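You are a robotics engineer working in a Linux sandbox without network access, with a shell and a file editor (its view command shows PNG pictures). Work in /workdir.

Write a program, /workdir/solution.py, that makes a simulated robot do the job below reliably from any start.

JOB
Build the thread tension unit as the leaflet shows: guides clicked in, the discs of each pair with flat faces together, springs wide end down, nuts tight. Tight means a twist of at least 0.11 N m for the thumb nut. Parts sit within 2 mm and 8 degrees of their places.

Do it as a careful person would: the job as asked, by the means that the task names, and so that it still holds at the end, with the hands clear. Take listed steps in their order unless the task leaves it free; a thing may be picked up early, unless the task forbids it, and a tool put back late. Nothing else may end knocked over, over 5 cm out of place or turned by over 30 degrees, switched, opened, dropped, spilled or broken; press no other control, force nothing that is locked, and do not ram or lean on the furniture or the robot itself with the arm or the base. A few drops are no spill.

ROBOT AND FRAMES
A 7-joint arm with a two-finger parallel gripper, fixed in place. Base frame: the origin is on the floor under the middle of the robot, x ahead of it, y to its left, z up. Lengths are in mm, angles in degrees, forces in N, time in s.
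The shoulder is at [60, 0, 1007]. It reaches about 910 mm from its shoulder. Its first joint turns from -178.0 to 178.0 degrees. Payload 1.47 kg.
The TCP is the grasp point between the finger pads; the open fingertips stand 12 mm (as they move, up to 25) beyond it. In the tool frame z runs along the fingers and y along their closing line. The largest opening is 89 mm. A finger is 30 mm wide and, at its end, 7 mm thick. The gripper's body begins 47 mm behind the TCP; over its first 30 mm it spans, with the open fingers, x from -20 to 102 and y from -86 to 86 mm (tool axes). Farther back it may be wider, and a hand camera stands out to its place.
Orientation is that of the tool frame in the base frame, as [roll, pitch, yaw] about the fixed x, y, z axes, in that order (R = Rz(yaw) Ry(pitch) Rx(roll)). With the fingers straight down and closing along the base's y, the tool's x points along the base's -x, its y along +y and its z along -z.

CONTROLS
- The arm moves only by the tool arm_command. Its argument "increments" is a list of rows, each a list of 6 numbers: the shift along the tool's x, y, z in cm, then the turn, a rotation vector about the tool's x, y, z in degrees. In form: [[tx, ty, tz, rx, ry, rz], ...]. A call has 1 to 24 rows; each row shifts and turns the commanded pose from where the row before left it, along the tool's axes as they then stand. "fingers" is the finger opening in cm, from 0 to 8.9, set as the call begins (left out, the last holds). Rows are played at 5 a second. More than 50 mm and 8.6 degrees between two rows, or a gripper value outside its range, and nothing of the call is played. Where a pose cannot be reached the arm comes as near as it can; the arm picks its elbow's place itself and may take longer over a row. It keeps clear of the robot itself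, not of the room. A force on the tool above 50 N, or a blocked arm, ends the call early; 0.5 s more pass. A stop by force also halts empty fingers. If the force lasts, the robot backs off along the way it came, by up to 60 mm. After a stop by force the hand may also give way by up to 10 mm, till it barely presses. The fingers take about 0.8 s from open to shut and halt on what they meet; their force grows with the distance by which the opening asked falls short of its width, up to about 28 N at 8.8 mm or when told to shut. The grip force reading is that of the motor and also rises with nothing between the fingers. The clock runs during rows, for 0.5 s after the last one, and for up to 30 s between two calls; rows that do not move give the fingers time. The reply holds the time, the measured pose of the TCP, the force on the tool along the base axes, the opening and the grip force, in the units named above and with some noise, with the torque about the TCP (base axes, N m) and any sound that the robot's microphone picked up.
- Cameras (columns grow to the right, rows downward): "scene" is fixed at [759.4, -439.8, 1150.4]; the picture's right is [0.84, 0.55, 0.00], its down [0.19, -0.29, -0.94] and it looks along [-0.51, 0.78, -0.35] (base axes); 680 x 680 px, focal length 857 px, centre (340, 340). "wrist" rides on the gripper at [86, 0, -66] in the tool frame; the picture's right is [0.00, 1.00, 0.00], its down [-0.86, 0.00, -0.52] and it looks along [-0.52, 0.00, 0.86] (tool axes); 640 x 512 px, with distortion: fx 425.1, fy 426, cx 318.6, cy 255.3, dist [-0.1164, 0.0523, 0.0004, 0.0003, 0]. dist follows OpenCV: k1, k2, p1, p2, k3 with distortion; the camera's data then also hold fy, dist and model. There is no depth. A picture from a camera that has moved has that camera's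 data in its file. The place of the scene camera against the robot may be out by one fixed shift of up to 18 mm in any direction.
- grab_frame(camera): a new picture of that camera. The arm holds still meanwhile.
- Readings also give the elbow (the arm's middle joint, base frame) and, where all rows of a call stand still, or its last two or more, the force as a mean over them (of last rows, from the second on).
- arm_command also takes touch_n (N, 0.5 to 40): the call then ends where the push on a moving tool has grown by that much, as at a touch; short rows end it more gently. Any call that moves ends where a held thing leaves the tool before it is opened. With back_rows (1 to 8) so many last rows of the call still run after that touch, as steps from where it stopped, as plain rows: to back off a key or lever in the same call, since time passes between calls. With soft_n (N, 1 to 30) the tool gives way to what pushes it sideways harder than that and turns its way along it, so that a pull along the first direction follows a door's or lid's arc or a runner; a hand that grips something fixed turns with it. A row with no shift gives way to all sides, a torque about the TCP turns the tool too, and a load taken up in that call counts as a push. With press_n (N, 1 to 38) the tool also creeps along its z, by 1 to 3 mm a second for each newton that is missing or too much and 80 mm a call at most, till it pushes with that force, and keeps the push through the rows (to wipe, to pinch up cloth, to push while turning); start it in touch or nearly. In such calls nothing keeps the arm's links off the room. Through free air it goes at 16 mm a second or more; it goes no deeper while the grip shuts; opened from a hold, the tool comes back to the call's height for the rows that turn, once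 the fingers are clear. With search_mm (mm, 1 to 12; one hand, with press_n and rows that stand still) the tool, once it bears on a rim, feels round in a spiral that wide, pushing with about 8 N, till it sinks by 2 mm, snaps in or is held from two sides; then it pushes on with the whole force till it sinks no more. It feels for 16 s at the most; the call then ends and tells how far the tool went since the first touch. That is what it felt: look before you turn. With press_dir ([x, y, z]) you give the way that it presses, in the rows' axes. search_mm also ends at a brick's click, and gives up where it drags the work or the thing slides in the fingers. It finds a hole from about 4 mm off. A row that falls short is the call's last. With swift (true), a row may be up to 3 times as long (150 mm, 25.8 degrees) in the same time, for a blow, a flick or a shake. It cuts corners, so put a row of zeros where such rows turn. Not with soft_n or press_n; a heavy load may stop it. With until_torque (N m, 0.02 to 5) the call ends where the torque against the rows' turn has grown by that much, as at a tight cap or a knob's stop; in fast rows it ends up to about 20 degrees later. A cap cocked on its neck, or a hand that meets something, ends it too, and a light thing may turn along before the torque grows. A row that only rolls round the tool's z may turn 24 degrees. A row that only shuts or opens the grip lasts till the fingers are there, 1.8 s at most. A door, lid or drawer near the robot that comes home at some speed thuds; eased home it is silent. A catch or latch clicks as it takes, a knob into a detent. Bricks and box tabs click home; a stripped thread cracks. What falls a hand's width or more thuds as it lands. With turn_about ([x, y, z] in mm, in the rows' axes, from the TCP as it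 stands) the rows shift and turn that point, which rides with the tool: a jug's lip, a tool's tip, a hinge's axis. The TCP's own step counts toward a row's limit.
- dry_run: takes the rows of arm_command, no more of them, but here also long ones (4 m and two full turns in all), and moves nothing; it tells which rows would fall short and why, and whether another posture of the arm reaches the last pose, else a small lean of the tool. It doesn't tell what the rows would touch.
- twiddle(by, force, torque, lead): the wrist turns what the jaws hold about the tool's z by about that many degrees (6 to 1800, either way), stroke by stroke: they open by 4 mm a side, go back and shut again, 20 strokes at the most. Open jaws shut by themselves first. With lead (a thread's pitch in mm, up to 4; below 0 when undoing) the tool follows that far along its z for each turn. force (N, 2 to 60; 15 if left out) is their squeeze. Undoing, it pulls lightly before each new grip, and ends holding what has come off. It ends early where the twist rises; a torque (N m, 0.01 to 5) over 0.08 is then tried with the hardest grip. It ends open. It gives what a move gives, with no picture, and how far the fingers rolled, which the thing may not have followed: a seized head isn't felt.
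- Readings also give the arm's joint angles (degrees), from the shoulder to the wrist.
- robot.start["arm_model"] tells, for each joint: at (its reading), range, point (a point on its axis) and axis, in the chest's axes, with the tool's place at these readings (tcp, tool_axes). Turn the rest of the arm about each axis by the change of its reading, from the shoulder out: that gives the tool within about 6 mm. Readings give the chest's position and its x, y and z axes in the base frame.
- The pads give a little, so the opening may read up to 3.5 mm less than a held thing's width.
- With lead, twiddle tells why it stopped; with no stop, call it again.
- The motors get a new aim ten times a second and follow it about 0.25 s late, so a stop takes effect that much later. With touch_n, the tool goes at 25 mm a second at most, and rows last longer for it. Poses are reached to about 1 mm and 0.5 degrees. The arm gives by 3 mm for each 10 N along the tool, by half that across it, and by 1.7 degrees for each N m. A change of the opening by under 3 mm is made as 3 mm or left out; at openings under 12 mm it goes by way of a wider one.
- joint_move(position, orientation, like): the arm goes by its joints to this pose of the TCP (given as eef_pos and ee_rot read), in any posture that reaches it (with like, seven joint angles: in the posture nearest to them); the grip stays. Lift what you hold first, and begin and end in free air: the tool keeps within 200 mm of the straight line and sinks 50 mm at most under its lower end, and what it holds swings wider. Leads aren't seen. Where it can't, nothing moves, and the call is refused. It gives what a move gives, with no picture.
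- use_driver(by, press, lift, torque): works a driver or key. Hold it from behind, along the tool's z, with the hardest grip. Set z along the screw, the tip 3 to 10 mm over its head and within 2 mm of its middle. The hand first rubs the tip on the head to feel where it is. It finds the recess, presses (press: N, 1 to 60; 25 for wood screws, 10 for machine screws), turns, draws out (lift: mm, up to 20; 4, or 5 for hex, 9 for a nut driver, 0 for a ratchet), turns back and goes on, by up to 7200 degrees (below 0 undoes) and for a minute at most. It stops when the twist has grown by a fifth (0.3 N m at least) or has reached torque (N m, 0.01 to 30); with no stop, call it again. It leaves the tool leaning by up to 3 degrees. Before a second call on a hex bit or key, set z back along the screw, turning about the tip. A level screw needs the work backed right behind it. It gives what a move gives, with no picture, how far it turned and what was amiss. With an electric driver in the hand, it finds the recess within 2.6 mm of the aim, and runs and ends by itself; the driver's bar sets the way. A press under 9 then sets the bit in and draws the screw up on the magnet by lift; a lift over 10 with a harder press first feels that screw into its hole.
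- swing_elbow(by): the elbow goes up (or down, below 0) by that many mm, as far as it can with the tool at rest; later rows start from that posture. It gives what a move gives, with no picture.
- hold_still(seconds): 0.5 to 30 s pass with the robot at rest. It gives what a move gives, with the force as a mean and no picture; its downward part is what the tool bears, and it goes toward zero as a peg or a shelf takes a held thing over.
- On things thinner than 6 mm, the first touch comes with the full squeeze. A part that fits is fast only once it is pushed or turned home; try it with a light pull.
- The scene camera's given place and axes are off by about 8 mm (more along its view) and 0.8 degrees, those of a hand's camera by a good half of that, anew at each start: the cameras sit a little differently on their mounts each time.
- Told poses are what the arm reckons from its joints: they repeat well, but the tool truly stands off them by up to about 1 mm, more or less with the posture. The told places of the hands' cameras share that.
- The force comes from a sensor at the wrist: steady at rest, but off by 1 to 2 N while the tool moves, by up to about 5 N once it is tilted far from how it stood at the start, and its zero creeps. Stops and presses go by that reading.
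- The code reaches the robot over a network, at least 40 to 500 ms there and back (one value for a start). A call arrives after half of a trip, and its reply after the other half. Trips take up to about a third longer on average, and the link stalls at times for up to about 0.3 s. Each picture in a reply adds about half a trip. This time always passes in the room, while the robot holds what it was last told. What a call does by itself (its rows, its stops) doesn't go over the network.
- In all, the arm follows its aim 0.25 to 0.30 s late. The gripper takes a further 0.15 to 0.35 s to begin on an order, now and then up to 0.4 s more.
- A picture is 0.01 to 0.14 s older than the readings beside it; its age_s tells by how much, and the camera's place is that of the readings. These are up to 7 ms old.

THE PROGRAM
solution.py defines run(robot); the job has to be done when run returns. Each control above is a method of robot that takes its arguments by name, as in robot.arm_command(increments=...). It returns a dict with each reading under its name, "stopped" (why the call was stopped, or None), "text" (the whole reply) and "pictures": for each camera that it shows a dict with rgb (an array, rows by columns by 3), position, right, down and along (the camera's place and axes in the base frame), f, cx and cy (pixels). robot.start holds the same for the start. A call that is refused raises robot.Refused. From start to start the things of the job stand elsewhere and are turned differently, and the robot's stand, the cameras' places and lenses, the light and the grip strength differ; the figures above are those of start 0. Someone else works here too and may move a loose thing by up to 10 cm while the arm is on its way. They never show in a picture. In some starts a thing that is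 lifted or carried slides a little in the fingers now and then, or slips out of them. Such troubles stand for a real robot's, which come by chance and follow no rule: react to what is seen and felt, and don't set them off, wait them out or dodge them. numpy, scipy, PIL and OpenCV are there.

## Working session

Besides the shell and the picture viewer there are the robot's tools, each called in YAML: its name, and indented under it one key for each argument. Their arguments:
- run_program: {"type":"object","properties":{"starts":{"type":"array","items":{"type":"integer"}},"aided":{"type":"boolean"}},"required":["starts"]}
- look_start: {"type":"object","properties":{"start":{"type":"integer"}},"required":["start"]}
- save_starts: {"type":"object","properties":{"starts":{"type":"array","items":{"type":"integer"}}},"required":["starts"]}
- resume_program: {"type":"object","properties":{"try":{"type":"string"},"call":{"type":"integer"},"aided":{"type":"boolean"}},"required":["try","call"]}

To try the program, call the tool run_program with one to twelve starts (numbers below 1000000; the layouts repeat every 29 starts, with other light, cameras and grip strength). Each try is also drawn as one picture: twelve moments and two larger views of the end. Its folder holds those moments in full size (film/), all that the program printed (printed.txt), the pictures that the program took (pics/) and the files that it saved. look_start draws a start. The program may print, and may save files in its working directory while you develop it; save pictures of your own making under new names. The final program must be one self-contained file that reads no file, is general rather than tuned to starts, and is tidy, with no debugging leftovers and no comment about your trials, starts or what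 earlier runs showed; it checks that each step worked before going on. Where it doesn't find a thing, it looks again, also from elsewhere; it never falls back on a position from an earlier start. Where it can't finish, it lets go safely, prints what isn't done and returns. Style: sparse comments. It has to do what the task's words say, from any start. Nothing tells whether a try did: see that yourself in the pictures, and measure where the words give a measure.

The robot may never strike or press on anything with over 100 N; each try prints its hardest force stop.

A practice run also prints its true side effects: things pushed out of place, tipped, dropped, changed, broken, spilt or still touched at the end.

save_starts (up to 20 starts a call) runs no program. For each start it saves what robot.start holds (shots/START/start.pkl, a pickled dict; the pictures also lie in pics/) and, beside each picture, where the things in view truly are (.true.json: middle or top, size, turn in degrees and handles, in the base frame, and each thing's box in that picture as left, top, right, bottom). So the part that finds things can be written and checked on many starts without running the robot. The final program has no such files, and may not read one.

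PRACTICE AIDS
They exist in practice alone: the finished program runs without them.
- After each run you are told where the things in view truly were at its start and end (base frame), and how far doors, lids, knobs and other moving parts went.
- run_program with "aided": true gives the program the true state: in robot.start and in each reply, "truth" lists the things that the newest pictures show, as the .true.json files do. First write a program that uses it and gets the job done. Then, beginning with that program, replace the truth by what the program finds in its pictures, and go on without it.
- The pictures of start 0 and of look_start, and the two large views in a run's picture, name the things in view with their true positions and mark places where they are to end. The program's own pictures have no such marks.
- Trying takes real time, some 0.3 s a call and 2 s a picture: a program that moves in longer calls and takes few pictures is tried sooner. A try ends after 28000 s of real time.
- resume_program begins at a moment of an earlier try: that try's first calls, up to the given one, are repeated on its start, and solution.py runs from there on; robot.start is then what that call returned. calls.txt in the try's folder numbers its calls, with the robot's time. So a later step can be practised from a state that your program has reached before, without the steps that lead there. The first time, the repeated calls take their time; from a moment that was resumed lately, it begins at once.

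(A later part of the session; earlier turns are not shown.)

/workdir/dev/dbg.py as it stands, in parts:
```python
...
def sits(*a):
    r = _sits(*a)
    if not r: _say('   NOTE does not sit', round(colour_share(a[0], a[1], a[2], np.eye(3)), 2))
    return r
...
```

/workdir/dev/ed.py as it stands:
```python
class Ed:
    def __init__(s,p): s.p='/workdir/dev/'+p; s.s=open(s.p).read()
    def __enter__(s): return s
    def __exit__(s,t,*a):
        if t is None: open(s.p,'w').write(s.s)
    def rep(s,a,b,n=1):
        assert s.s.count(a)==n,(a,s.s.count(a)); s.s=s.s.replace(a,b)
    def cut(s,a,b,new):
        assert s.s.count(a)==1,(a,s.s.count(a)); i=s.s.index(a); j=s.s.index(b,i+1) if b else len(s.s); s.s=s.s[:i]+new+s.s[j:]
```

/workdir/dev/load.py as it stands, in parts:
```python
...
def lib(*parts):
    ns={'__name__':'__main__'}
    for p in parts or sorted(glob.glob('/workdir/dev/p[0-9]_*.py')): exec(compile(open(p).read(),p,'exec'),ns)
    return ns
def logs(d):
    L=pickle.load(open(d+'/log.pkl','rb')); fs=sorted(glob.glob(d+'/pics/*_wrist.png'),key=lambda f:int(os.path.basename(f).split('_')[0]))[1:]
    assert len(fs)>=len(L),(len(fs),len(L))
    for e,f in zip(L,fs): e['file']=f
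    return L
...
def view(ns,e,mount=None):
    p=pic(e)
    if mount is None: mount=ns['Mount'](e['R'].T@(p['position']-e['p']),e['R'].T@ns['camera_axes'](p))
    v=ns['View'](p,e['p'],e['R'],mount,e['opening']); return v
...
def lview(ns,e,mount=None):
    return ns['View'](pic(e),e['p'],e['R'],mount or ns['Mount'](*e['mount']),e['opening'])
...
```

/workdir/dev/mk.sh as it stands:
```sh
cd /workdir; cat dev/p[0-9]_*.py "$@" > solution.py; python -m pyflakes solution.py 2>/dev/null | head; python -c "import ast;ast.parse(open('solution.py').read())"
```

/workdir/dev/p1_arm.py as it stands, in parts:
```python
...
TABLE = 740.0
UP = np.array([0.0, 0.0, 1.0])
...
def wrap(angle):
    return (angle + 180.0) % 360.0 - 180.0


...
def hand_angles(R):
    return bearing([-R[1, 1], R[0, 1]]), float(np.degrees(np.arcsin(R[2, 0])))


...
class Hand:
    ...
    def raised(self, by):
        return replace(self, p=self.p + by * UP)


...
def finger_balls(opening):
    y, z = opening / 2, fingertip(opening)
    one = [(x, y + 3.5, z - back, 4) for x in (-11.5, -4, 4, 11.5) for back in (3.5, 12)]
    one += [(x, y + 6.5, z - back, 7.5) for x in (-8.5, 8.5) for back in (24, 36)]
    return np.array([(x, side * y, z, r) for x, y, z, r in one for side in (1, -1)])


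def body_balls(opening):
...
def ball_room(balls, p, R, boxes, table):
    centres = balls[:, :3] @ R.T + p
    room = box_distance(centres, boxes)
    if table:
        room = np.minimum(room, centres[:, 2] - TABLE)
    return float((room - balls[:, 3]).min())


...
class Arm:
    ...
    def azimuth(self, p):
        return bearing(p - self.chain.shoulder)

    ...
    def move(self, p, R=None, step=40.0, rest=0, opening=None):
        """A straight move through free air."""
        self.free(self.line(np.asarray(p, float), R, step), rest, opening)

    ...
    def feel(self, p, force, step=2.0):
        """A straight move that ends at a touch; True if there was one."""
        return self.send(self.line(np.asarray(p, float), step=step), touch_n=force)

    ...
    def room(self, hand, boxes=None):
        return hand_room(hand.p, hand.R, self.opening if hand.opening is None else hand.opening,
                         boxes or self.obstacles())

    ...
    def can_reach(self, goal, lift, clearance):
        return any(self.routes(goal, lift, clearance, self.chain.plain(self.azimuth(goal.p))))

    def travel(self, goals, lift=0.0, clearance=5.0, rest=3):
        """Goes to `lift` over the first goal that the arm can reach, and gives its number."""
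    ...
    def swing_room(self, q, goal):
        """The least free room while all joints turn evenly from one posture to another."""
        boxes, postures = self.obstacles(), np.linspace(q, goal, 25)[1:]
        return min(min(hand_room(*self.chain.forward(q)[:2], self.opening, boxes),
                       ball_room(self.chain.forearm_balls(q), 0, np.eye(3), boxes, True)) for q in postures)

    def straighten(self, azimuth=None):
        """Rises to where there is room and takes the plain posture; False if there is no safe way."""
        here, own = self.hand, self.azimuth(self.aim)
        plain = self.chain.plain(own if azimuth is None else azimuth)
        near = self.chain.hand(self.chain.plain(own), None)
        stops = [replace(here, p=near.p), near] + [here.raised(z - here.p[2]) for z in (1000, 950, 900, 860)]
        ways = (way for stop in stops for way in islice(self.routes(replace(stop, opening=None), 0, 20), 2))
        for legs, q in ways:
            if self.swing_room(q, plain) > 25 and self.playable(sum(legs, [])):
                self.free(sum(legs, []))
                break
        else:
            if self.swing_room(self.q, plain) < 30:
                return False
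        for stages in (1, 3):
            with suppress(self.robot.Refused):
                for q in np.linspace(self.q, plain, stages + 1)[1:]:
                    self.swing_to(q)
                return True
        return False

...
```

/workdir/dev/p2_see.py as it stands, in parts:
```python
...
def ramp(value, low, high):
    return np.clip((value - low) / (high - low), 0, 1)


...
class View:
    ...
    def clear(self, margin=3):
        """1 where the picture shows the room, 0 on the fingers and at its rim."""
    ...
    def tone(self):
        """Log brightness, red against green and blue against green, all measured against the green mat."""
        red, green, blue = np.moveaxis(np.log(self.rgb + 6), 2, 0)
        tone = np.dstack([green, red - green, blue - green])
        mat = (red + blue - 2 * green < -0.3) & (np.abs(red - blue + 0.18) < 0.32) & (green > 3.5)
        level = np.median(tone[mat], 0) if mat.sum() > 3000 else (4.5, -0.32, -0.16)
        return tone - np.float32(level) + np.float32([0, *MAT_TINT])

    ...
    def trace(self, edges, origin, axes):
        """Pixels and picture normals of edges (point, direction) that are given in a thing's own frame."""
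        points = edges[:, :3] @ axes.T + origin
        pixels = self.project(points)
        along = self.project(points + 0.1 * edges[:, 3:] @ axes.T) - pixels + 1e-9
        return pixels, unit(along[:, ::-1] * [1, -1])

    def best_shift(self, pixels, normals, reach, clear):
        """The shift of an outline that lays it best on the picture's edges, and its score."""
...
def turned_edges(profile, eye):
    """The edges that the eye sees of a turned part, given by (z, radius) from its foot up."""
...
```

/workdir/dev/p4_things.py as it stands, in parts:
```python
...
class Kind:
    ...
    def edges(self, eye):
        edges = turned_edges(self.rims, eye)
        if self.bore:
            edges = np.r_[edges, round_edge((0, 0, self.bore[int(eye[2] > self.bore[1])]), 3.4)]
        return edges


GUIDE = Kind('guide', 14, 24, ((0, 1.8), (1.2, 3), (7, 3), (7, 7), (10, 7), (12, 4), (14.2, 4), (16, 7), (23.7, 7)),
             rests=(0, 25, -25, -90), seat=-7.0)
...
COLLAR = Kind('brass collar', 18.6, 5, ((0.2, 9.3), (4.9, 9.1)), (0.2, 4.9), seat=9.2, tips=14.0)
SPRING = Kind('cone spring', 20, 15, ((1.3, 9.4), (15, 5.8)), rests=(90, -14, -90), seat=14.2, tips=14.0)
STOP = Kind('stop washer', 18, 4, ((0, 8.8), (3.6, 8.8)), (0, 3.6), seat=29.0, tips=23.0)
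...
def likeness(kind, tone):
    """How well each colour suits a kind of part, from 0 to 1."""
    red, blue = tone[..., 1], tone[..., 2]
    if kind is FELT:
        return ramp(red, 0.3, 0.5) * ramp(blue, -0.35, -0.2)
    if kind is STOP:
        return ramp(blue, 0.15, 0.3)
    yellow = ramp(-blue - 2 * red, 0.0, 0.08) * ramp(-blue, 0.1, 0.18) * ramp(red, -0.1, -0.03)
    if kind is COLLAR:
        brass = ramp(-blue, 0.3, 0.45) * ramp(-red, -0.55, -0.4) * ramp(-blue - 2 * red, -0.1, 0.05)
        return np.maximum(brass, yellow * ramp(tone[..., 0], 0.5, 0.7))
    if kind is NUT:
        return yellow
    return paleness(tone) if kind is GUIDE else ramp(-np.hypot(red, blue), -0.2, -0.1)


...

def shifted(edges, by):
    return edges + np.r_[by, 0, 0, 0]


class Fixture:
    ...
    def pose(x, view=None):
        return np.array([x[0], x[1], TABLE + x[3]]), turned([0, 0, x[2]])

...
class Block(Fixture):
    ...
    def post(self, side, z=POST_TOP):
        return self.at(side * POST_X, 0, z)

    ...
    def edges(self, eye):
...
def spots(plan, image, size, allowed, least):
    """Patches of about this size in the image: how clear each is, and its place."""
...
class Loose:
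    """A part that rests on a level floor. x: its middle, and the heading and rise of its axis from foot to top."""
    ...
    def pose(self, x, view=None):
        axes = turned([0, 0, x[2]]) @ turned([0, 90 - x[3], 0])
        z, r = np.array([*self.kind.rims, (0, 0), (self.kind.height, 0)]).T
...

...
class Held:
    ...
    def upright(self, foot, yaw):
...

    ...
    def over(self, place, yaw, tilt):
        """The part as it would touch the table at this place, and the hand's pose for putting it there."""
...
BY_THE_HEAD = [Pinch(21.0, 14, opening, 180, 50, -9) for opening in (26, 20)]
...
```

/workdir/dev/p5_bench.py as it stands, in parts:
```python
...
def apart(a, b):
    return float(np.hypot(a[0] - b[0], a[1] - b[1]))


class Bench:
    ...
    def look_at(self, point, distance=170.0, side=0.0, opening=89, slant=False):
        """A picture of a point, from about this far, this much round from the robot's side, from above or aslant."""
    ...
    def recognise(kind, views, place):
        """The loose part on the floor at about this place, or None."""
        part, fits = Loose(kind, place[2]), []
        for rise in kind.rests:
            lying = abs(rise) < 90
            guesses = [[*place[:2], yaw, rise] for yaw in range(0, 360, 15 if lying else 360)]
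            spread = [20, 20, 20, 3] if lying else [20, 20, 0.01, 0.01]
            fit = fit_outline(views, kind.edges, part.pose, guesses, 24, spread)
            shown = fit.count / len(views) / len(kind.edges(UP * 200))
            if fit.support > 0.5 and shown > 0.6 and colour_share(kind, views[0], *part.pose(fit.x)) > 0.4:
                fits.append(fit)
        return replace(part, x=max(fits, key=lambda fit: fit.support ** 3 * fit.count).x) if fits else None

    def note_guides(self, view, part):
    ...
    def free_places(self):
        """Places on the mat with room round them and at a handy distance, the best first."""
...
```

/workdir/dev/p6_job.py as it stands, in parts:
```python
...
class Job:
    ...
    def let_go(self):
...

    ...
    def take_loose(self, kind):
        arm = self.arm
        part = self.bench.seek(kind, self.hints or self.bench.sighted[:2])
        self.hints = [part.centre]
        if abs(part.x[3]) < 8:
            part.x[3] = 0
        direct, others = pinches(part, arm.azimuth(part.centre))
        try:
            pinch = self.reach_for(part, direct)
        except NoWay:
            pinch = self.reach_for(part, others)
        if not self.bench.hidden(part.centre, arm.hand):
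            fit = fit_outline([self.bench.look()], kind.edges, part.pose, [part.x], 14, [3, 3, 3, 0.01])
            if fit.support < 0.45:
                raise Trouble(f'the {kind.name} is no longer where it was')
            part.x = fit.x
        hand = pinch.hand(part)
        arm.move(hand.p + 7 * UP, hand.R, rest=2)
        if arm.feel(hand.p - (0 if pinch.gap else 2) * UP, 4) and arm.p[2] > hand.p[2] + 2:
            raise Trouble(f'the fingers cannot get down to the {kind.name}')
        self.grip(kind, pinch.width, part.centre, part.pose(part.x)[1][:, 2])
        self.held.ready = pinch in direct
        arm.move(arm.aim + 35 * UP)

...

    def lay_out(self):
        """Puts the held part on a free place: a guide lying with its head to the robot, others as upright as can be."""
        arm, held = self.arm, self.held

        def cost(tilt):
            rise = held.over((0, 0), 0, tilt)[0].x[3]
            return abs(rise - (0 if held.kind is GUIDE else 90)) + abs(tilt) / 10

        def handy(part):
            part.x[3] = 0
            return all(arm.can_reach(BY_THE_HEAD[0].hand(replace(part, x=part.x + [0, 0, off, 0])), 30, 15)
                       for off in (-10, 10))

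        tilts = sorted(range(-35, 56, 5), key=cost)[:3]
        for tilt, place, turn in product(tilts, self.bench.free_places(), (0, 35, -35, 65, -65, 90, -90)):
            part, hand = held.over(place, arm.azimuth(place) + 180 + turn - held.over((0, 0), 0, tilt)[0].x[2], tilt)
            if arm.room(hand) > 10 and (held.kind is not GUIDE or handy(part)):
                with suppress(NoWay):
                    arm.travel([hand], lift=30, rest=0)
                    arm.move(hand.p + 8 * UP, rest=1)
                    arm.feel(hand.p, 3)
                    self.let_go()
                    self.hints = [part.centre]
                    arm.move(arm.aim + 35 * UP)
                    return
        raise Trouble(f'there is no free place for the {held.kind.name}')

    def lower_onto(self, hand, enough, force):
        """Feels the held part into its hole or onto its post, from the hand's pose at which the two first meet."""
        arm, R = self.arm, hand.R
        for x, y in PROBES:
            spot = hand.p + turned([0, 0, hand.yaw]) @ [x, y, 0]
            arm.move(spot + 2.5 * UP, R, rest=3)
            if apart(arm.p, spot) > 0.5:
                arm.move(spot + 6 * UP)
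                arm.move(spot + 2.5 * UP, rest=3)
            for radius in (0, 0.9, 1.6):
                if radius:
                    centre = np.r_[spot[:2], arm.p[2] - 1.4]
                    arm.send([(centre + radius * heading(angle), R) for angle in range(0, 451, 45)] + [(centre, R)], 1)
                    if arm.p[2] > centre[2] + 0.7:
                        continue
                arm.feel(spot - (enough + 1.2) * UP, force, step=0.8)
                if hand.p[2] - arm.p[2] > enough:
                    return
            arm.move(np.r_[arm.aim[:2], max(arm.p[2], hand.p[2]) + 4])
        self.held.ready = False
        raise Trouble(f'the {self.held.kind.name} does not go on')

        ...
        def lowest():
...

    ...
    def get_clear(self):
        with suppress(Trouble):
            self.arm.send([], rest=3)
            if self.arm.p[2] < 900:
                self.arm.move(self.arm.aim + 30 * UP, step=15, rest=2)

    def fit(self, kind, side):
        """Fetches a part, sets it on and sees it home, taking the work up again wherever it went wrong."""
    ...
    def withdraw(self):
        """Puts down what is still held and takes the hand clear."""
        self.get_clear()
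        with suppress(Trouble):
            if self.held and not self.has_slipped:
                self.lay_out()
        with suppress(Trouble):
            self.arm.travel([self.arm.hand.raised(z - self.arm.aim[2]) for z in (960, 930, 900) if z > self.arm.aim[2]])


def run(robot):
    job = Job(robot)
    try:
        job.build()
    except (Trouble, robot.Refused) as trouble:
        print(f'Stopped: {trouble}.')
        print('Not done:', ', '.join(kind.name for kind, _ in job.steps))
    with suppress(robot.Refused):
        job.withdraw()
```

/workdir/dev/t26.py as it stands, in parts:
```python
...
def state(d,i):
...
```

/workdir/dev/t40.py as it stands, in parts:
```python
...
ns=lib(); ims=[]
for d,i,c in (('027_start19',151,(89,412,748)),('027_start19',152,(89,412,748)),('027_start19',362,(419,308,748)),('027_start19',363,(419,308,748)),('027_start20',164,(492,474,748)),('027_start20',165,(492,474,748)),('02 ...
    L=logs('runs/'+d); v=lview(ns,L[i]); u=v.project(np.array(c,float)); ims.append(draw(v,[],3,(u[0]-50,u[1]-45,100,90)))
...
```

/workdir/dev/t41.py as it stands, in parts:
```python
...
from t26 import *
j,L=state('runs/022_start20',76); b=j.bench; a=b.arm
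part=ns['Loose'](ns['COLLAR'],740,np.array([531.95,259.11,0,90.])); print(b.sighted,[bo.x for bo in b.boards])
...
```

View /workdir/dev/m1.png

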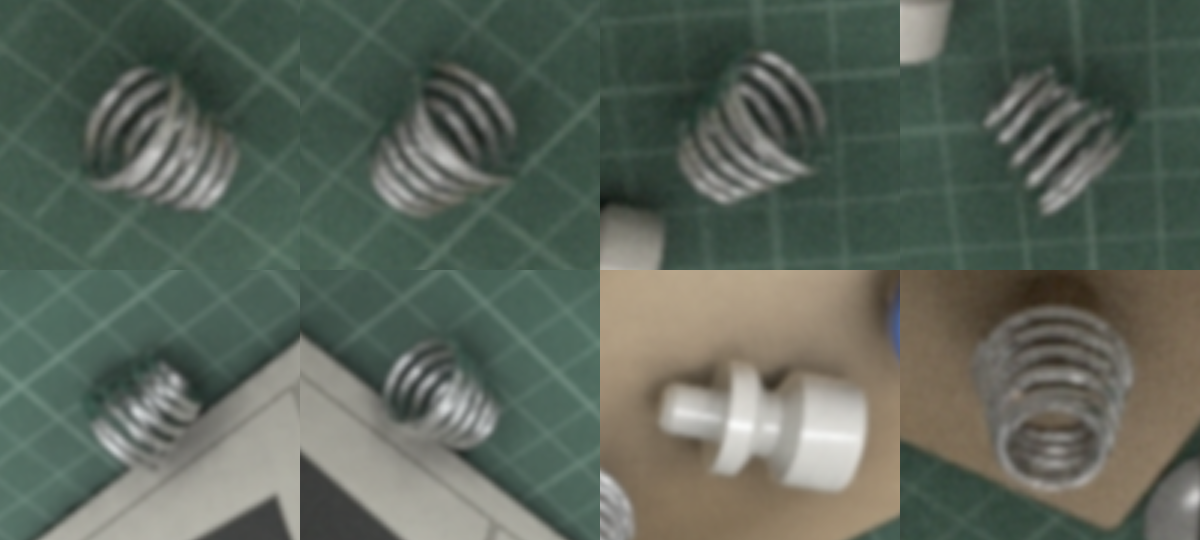

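```bash
cd /workdir && cat > dev/t45.py <<'E'
import sys; sys.path.insert(0,'dev')
from load import *
from dataclasses import replace
ns=lib(); S=ns['SPRING']
for n in (2,6):
  C=replace(S,rims=tuple(map(tuple,np.linspace(*S.rims,n)))); print('rings',n)
  for d,I,c,what in (('027_start19',(151,152),(89,412),'lying'),('027_start19',(153,154),(87,413),'lying'),('027_start19',(362,363),(419,308),'lying'),('027_start20',(164,165),(492,474),'lying'),('022_start20',(90,92),(363,367),'up'),('022_start20',(92,),(363,367),'up'),('027_start19',(142,143),(213,350),'false'),('027_start19',(151,),(89,412),'lying'),('027_start20',(164,),(492,474),'lying')):
    L=logs('runs/'+d); V=[lview(ns,L[i]) for i in I]; part=ns['Loose'](S,740); out=[]
    for rise in S.rests:
        lying=abs(rise)<90
        f=ns['fit_outline'](V,C.edges,part.pose,[[*c,y,rise] for y in range(0,360,15 if lying else 360)],24,[20,20,20,3] if lying else [20,20,.01,.01])
        out.append((round(f.support,2),f.count,f.x.round().astype(int).tolist()))
    print(' ',what,out)
E
python dev/t45.py
```

```text
rings 2
  lying [(0.46, 141, [87, 419, 0, 90]), (0.57, 137, [90, 411, 316, -10]), (0.63, 131, [89, 413, 0, -90])]
  lying [(0.42, 140, [88, 419, 0, 90]), (0.56, 137, [90, 411, 313, -9]), (0.59, 131, [89, 411, 0, -90])]
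  lying [(0.4, 140, [414, 303, 0, 90]), (0.57, 135, [419, 308, 176, -12]), (0.54, 130, [420, 307, 0, -90])]
  lying [(0.55, 138, [496, 477, 0, 90]), (0.59, 134, [493, 476, 136, -18]), (0.61, 134, [494, 474, 0, -90])]
  up [(0.63, 139, [363, 366, 0, 90]), (0.63, 135, [363, 367, 279, -12]), (0.67, 131, [364, 370, 0, -90])]
  up [(0.66, 70, [363, 366, 0, 90]), (0.75, 68, [363, 367, 277, -17]), (0.58, 65, [363, 372, 0, -90])]
  false [(0.39, 140, [206, 343, 0, 90]), (0.33, 136, [206, 345, 321, -15]), (0.47, 131, [201, 348, 0, -90])]
  lying [(0.5, 70, [86, 415, 0, 90]), (0.65, 69, [91, 410, 315, -18]), (0.7, 66, [88, 412, 0, -90])]
  lying [(0.45, 69, [492, 476, 0, 90]), (0.62, 68, [492, 476, 7, -10]), (0.57, 67, [494, 474, 0, -90])]
rings 6
  lying [(0.49, 274, [89, 412, 0, 90]), (0.61, 234, [90, 411, 316, -10]), (0.57, 201, [90, 412, 0, -90])]
  lying [(0.57, 275, [89, 411, 0, 90]), (0.59, 234, [90, 411, 315, -11]), (0.54, 202, [89, 411, 0, -90])]
  lying [(0.47, 275, [420, 308, 0, 90]), (0.54, 239, [421, 308, 180, -7]), (0.57, 198, [420, 307, 0, -90])]
  lying [(0.54, 265, [495, 476, 0, 90]), (0.54, 228, [494, 477, 26, -15]), (0.58, 217, [495, 473, 0, -90])]
  up [(0.63, 269, [363, 367, 0, 90]), (0.55, 220, [363, 366, 280, -17]), (0.7, 203, [364, 371, 0, -90])]
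  up [(0.69, 137, [363, 366, 0, 90]), (0.71, 112, [363, 367, 278, -15]), (0.63, 99, [363, 372, 0, -90])]
  false [(0.33, 272, [215, 349, 0, 90]), (0.34, 223, [205, 344, 322, -27]), (0.41, 198, [201, 348, 0, -90])]
  lying [(0.59, 137, [89, 412, 0, 90]), (0.63, 117, [90, 411, 316, -11]), (0.67, 100, [88, 412, 0, -90])]
  lying [(0.44, 133, [492, 476, 0, 90]), (0.67, 114, [497, 477, 341, -8]), (0.52, 109, [488, 471, 0, -90])]
```

```bash
cd /workdir && cat > dev/t45.py <<'E'
import sys; sys.path.insert(0,'dev')
from load import *
from dataclasses import replace
ns=lib(); S=ns['SPRING']
def agree(C,V,part,x):
    o,A=part.pose(x); s=0;n=0
    for v in V:
        E=C.edges((v.eye-o)@A); E=E[np.abs(E[:,5])<.5]; px,nm=v.trace(E,o,A); s+=v.best_shift(px,nm,0,v.clear())[1]; n+=len(px)
    return round(s/n,2)
C6=replace(S,rims=tuple(map(tuple,np.linspace(*S.rims,6))))
for C in (S,C6):
  print('rings',len(C.rims))
  for d,I,c,what in (('027_start19',(151,152),(89,412),'lying'),('027_start19',(153,154),(87,413),'lying'),('027_start19',(362,363),(419,308),'lying'),('027_start20',(164,165),(492,474),'lying'),('022_start20',(90,92),(363,367),'up'),('022_start20',(92,),(363,367),'up'),('027_start19',(142,143),(213,350),'false'),('027_start19',(151,),(89,412),'lying'),('027_start20',(164,),(492,474),'lying')):
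    L=logs('runs/'+d); V=[lview(ns,L[i]) for i in I]; part=ns['Loose'](S,740); out=[]
    for rise in S.rests:
        lying=abs(rise)<90
        f=ns['fit_outline'](V,C.edges,part.pose,[[*c,y,rise] for y in range(0,360,15 if lying else 360)],24,[20,20,20,3] if lying else [20,20,.01,.01])
        out.append((round(f.support,2),float(agree(C6,V,part,f.x)),int(f.x[2])))
    print(' ',what,out)
E
python dev/t45.py
```

```text
rings 2
  lying [(0.46, 0.04, 0), (0.57, 0.38, 316), (0.63, 0.34, 0)]
  lying [(0.42, 0.03, 0), (0.56, 0.41, 313), (0.59, 0.36, 0)]
  lying [(0.4, -0.05, 0), (0.57, 0.37, 175), (0.54, 0.27, 0)]
  lying [(0.55, 0.11, 0), (0.59, 0.19, 136), (0.61, 0.21, 0)]
  up [(0.63, 0.63, 0), (0.63, 0.47, 278), (0.67, 0.54, 0)]
  up [(0.66, 0.62, 0), (0.75, 0.53, 277), (0.58, 0.53, 0)]
  false [(0.39, 0.02, 0), (0.33, 0.15, 321), (0.47, 0.21, 0)]
  lying [(0.5, 0.14, 0), (0.65, 0.37, 314), (0.7, 0.3, 0)]
  lying [(0.45, 0.16, 0), (0.62, 0.3, 7), (0.57, 0.16, 0)]
rings 6
  lying [(0.49, 0.24, 0), (0.61, 0.37, 315), (0.57, 0.35, 0)]
  lying [(0.57, 0.26, 0), (0.59, 0.42, 315), (0.54, 0.37, 0)]
  lying [(0.47, 0.2, 0), (0.54, 0.33, 180), (0.57, 0.26, 0)]
  lying [(0.54, 0.14, 0), (0.54, 0.21, 25), (0.58, 0.19, 0)]
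  up [(0.63, 0.63, 0), (0.55, 0.53, 280), (0.7, 0.55, 0)]
  up [(0.69, 0.62, 0), (0.71, 0.53, 278), (0.63, 0.53, 0)]
  false [(0.33, 0.14, 0), (0.34, 0.17, 321), (0.41, 0.21, 0)]
  lying [(0.59, 0.24, 0), (0.63, 0.37, 315), (0.67, 0.31, 0)]
  lying [(0.44, 0.17, 0), (0.67, 0.25, 341), (0.52, 0.21, 0)]
```

```bash
cd /workdir && cat > /tmp/e.py <<'E'
import sys; sys.path.insert(0,'dev')
from ed import Ed
with Ed('p4_things.py') as e:
    e.rep("rests=(90, -14, -90), seat=14.2","rests=(90, -14), seat=14.2")
    e.rep("def shifted(edges, by):", '''def coil_match(view, foot, axes):
    """How well the edges in the picture run along the coils of a spring at this pose."""
    edges = turned_edges(np.linspace(*SPRING.rims, 6), (view.eye - foot) @ axes)
    return view.best_shift(*view.trace(edges, foot, axes), 0, view.clear())[1] / len(edges)


def shifted(edges, by):''')
with Ed('p5_bench.py') as e:
    e.rep("""                fits.append(fit)
        return replace(part, x=max(fits, key=lambda fit: fit.support ** 3 * fit.count).x) if fits else None
""","""                coils = sum(coil_match(view, *part.pose(fit.x)) for view in views)
                found.append((coils if kind is SPRING else fit.support ** 3 * fit.count, replace(part, x=fit.x)))
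        return max(found, key=lambda pair: pair[0])[1] if found else None
""")
    e.rep("        part, fits = Loose(kind, place[2]), []\n","        part, found = Loose(kind, place[2]), []\n")
with Ed('p1_arm.py') as e:
    e.rep("""            if self.swing_room(self.q, plain) < 30:
                return False
        for stages in (1, 3):""","""            if self.swing_room(self.q, plain) < 30 and here.p[2] < 950 and self.room(here.raised(80)) > 30:
                self.move(self.aim + 80 * UP, step=15, rest=2)
            if self.swing_room(self.q, plain) < 30:
                return False
        for stages in (1, 3, 8):""")
with Ed('p6_job.py') as e:
    e.cut("    def lay_out(self):", "    def lower_onto(", '''    def ways_to_lay(self):
        """The held part on free places, and the hand: a guide with its head to the robot, others as upright as can be."""
        arm, held = self.arm, self.held

        def cost(tilt):
            rise = held.over((0, 0), 0, tilt)[0].x[3]
            return abs(rise - (0 if held.kind is GUIDE else 90)) + abs(tilt) / 10

        def handy(part):
            lying = (replace(part, x=np.array([*part.x[:2], part.x[2] + off, 0])) for off in (-10, 10))
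            return all(arm.can_reach(BY_THE_HEAD[0].hand(guide), 30, 15) for guide in lying)

        tilts = sorted(range(-35, 56, 5), key=cost)[:3]
        places = [place for place in self.bench.free_places() if apart(place, arm.p) > 30]
        for tilt, place, turn in product(tilts, places, (0, 35, -35, 65, -65, 90, -90)):
            part, hand = held.over(place, arm.azimuth(place) + 180 + turn - held.over((0, 0), 0, tilt)[0].x[2], tilt)
            if arm.can_reach(hand, 30, 10) and (held.kind is not GUIDE or handy(part)):
                yield part, hand

    def lay_out(self):
        """Puts the held part down, to take it anew."""
        arm, ways = self.arm, list(islice(self.ways_to_lay(), 6))
        part, hand = ways[arm.travel([hand for _, hand in ways], lift=30, rest=0)]
        self.hints = [part.centre]
        arm.move(hand.p + 8 * UP, rest=1)
        arm.feel(hand.p, 3)
        self.let_go()
        arm.move(arm.aim + 35 * UP)

''')
E
python /tmp/e.py; sh dev/mk.sh dev/dbg.py; python dev/tr.py 027_start20 15 15 | head -3; cat > dev/t41.py <<'E'
import sys,time; sys.path.insert(0,'dev')
from t26 import *
j,L=state('runs/027_start20',15); b=j.bench; a=b.arm; v=lview(ns,L[15]); G=ns['GUIDE']
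part=b.recognise(G,[v],np.array([618,101,751.5])); print(part.x,b.sighted); part.x[3]=0
D,O=ns['pinches'](part,a.azimuth(part.centre))
R=sorted(((a.room(p.hand(part)),i) for i,p in enumerate(O)),reverse=True)[:4]
for r,i in R: print(round(r,1),O[i],a.can_reach(O[i].hand(part),30,3))
j.held=ns['Held'](G,np.array([2,0,19.]),np.array([1,0,0.])); t=time.time(); W=list(ns['islice'](j.ways_to_lay(),6)); print(time.time()-t,[(p.x.round(),round(h.yaw)) for p,h in W])
E
python dev/t41.py
```

```text
#65 pic15 look_at<search_near [588.7 126.5 823.4] [13. 5.] w 88.9 t 105 q [26. -16. 11.]
 fit recognise [615.74 99.79 273.53 -0.4] 0.84 165
 fit recognise [616.35 99.86 284.81 24.48] 0.64 149
[615.92  99.95 273.55  -0.37] [array([257.73, 666.35, 740.  ])]
0.1 Pinch(height=np.float64(14.175), width=14, opening=26, turn=180, tilt=55, across=-10, gap=1.0) False
0.0 Pinch(height=np.float64(14.175), width=14, opening=19, turn=180, tilt=55, across=-13, gap=1.0) False
0.0 Pinch(height=np.float64(14.175), width=14, opening=19, turn=180, tilt=55, across=-10, gap=1.0) False
-1.1 Pinch(height=np.float64(14.175), width=14, opening=19, turn=180, tilt=45, across=-10, gap=1.0) False
0.8950660228729248 [(array([402., 208., -84.,   0.]), 276), (array([402., 208., -59.,   0.]), 301), (array([322., 548., -51.,   0.]), 309), (array([282., 568., -46.,   0.]), 314), (array([ 562.,   28., -142.,    0.]), 218), (array([562.,  28., 148.,   0.]), 148)]
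```

```bash
cd /workdir && cat > /tmp/e.py <<'E'
import sys; sys.path.insert(0,'dev')
from ed import Ed
with Ed('p6_job.py') as e:
    e.cut("        with suppress(Trouble):\n            if self.held and not self.has_slipped:", "\n\ndef run(", '''        if self.held and not self.has_slipped:
            with suppress(Trouble):
                self.lay_out()
        with suppress(Trouble):
            if self.held and not self.has_slipped:
                arm.feel(np.r_[arm.aim[:2], TABLE], 3)
                self.let_go()
                self.get_clear()
            arm.travel([arm.hand.raised(z - arm.aim[2]) for z in (960, 930, 900) if z > arm.aim[2]])
''')
    e.rep('''takes the hand clear."""\n''','''takes the hand clear."""\n        arm = self.arm\n''')
E
python /tmp/e.py; sh dev/mk.sh; python dev/lint.py; awk 'length>120{print FILENAME":"FNR": "$0}' dev/p[0-9]_*.py
```

```text
unused globals []
unused methods/attrs []
unknown attrs ['LENGTH', 'NAME', 'TOP', 'WIDTH']
long lines [132, 641, 1274, 1312, 1362, 1438, 1446, 1525]
dev/p1_arm.py:132:     return min(ball_room(finger_balls(opening), p, R, boxes, False) + 4, ball_room(body_balls(opening), p, R, boxes, True))
dev/p3_survey.py:6:     return ramp(-tone[..., 1], 0.12, 0.22) * ramp(tone[..., 2] - tone[..., 1], 0.0, 0.08) * ramp(-tone[..., 2], -0.12, -0.04)
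dev/p5_bench.py:157:                 found += [(worth, place + z * UP) for worth, place in spots(plan, image, max(kind.width, 17), cells & seen, least)]
dev/p5_bench.py:195:                 second = self.look_at(part.centre, side=hand_angles(view.R)[0] - self.arm.azimuth(place) + 90, slant=True)
dev/p6_job.py:21:         goals = sorted(goals, key=lambda goal: abs(wrap(goal.yaw - arm.azimuth(goal.p))) / 60 - min(arm.room(goal, boxes), 12))
dev/p6_job.py:97:             if not board.parts[peg] and apart(foot, hint) < 15 and sits(kind, self.bench.look_at(foot, slant=True), foot):
dev/p6_job.py:105:         """The held part on free places, and the hand: a guide with its head to the robot, others as upright as can be."""
dev/p6_job.py:184:             return arm.room(replace(held.upright(block.post(side, lowest()), yaw), opening=kind.width + 9), neighbours) > 10
```

```bash
cd /workdir && cat > /tmp/e.py <<'E'
import sys; sys.path.insert(0,'dev')
from ed import Ed
with Ed('p1_arm.py') as e:
    e.rep("    return min(ball_room(finger_balls(opening), p, R, boxes, False) + 4, ball_room(body_balls(opening), p, R, boxes, True))",
"""    return min(ball_room(finger_balls(opening), p, R, boxes, False) + 4,
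               ball_room(body_balls(opening), p, R, boxes, True))""")
with Ed('p3_survey.py') as e:
    e.rep("    return ramp(-tone[..., 1], 0.12, 0.22) * ramp(tone[..., 2] - tone[..., 1], 0.0, 0.08) * ramp(-tone[..., 2], -0.12, -0.04)",
"""    red, blue = tone[..., 1], tone[..., 2]
    return ramp(-red, 0.12, 0.22) * ramp(blue - red, 0.0, 0.08) * ramp(-blue, -0.12, -0.04)""")
with Ed('p5_bench.py') as e:
    e.rep("                found += [(worth, place + z * UP) for worth, place in spots(plan, image, max(kind.width, 17), cells & seen, least)]",
"""                found += [(worth, place + z * UP)
                          for worth, place in spots(plan, image, max(kind.width, 17), cells & seen, least)]""")
    e.rep("""                second = self.look_at(part.centre, side=hand_angles(view.R)[0] - self.arm.azimuth(place) + 90, slant=True)
                part = self.recognise(kind, [view, second], np.r_[part.x[:2], place[2]])
""","""                other_side = hand_angles(view.R)[0] - self.arm.azimuth(place) + 90
                views = [view, self.look_at(part.centre, side=other_side, slant=True)]
                part = self.recognise(kind, views, np.r_[part.x[:2], place[2]])
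""")
with Ed('p6_job.py') as e:
    e.rep("""        goals = sorted(goals, key=lambda goal: abs(wrap(goal.yaw - arm.azimuth(goal.p))) / 60 - min(arm.room(goal, boxes), 12))
""","""
        def cost(goal):
            return abs(wrap(goal.yaw - arm.azimuth(goal.p))) / 60 - min(arm.room(goal, boxes), 12)

        goals = sorted(goals, key=cost)
""")
    e.rep("""            if not board.parts[peg] and apart(foot, hint) < 15 and sits(kind, self.bench.look_at(foot, slant=True), foot):
""","""            bare_and_near = not board.parts[peg] and apart(foot, hint) < 15
            if bare_and_near and sits(kind, self.bench.look_at(foot, slant=True), foot):
""")
    e.rep('"""The held part on free places, and the hand: a guide with its head to the robot, others as upright as can be."""','"""The held part and the hand at free places: a guide with its head to the robot, others most upright."""')
    e.rep("""            return arm.room(replace(held.upright(block.post(side, lowest()), yaw), opening=kind.width + 9), neighbours) > 10
""","""            hand = replace(held.upright(block.post(side, lowest()), yaw), opening=kind.width + 9)
            return arm.room(hand, neighbours) > 10
""")
E
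python /tmp/e.py; sh dev/mk.sh; python dev/lint.py; sh dev/mk.sh dev/dbg.py; mkdir -p dev/bak5 && cp dev/p[0-9]_*.py dev/bak5/
```

```text
unused globals []
unused methods/attrs []
unknown attrs ['LENGTH', 'NAME', 'TOP', 'WIDTH']
long lines []
```

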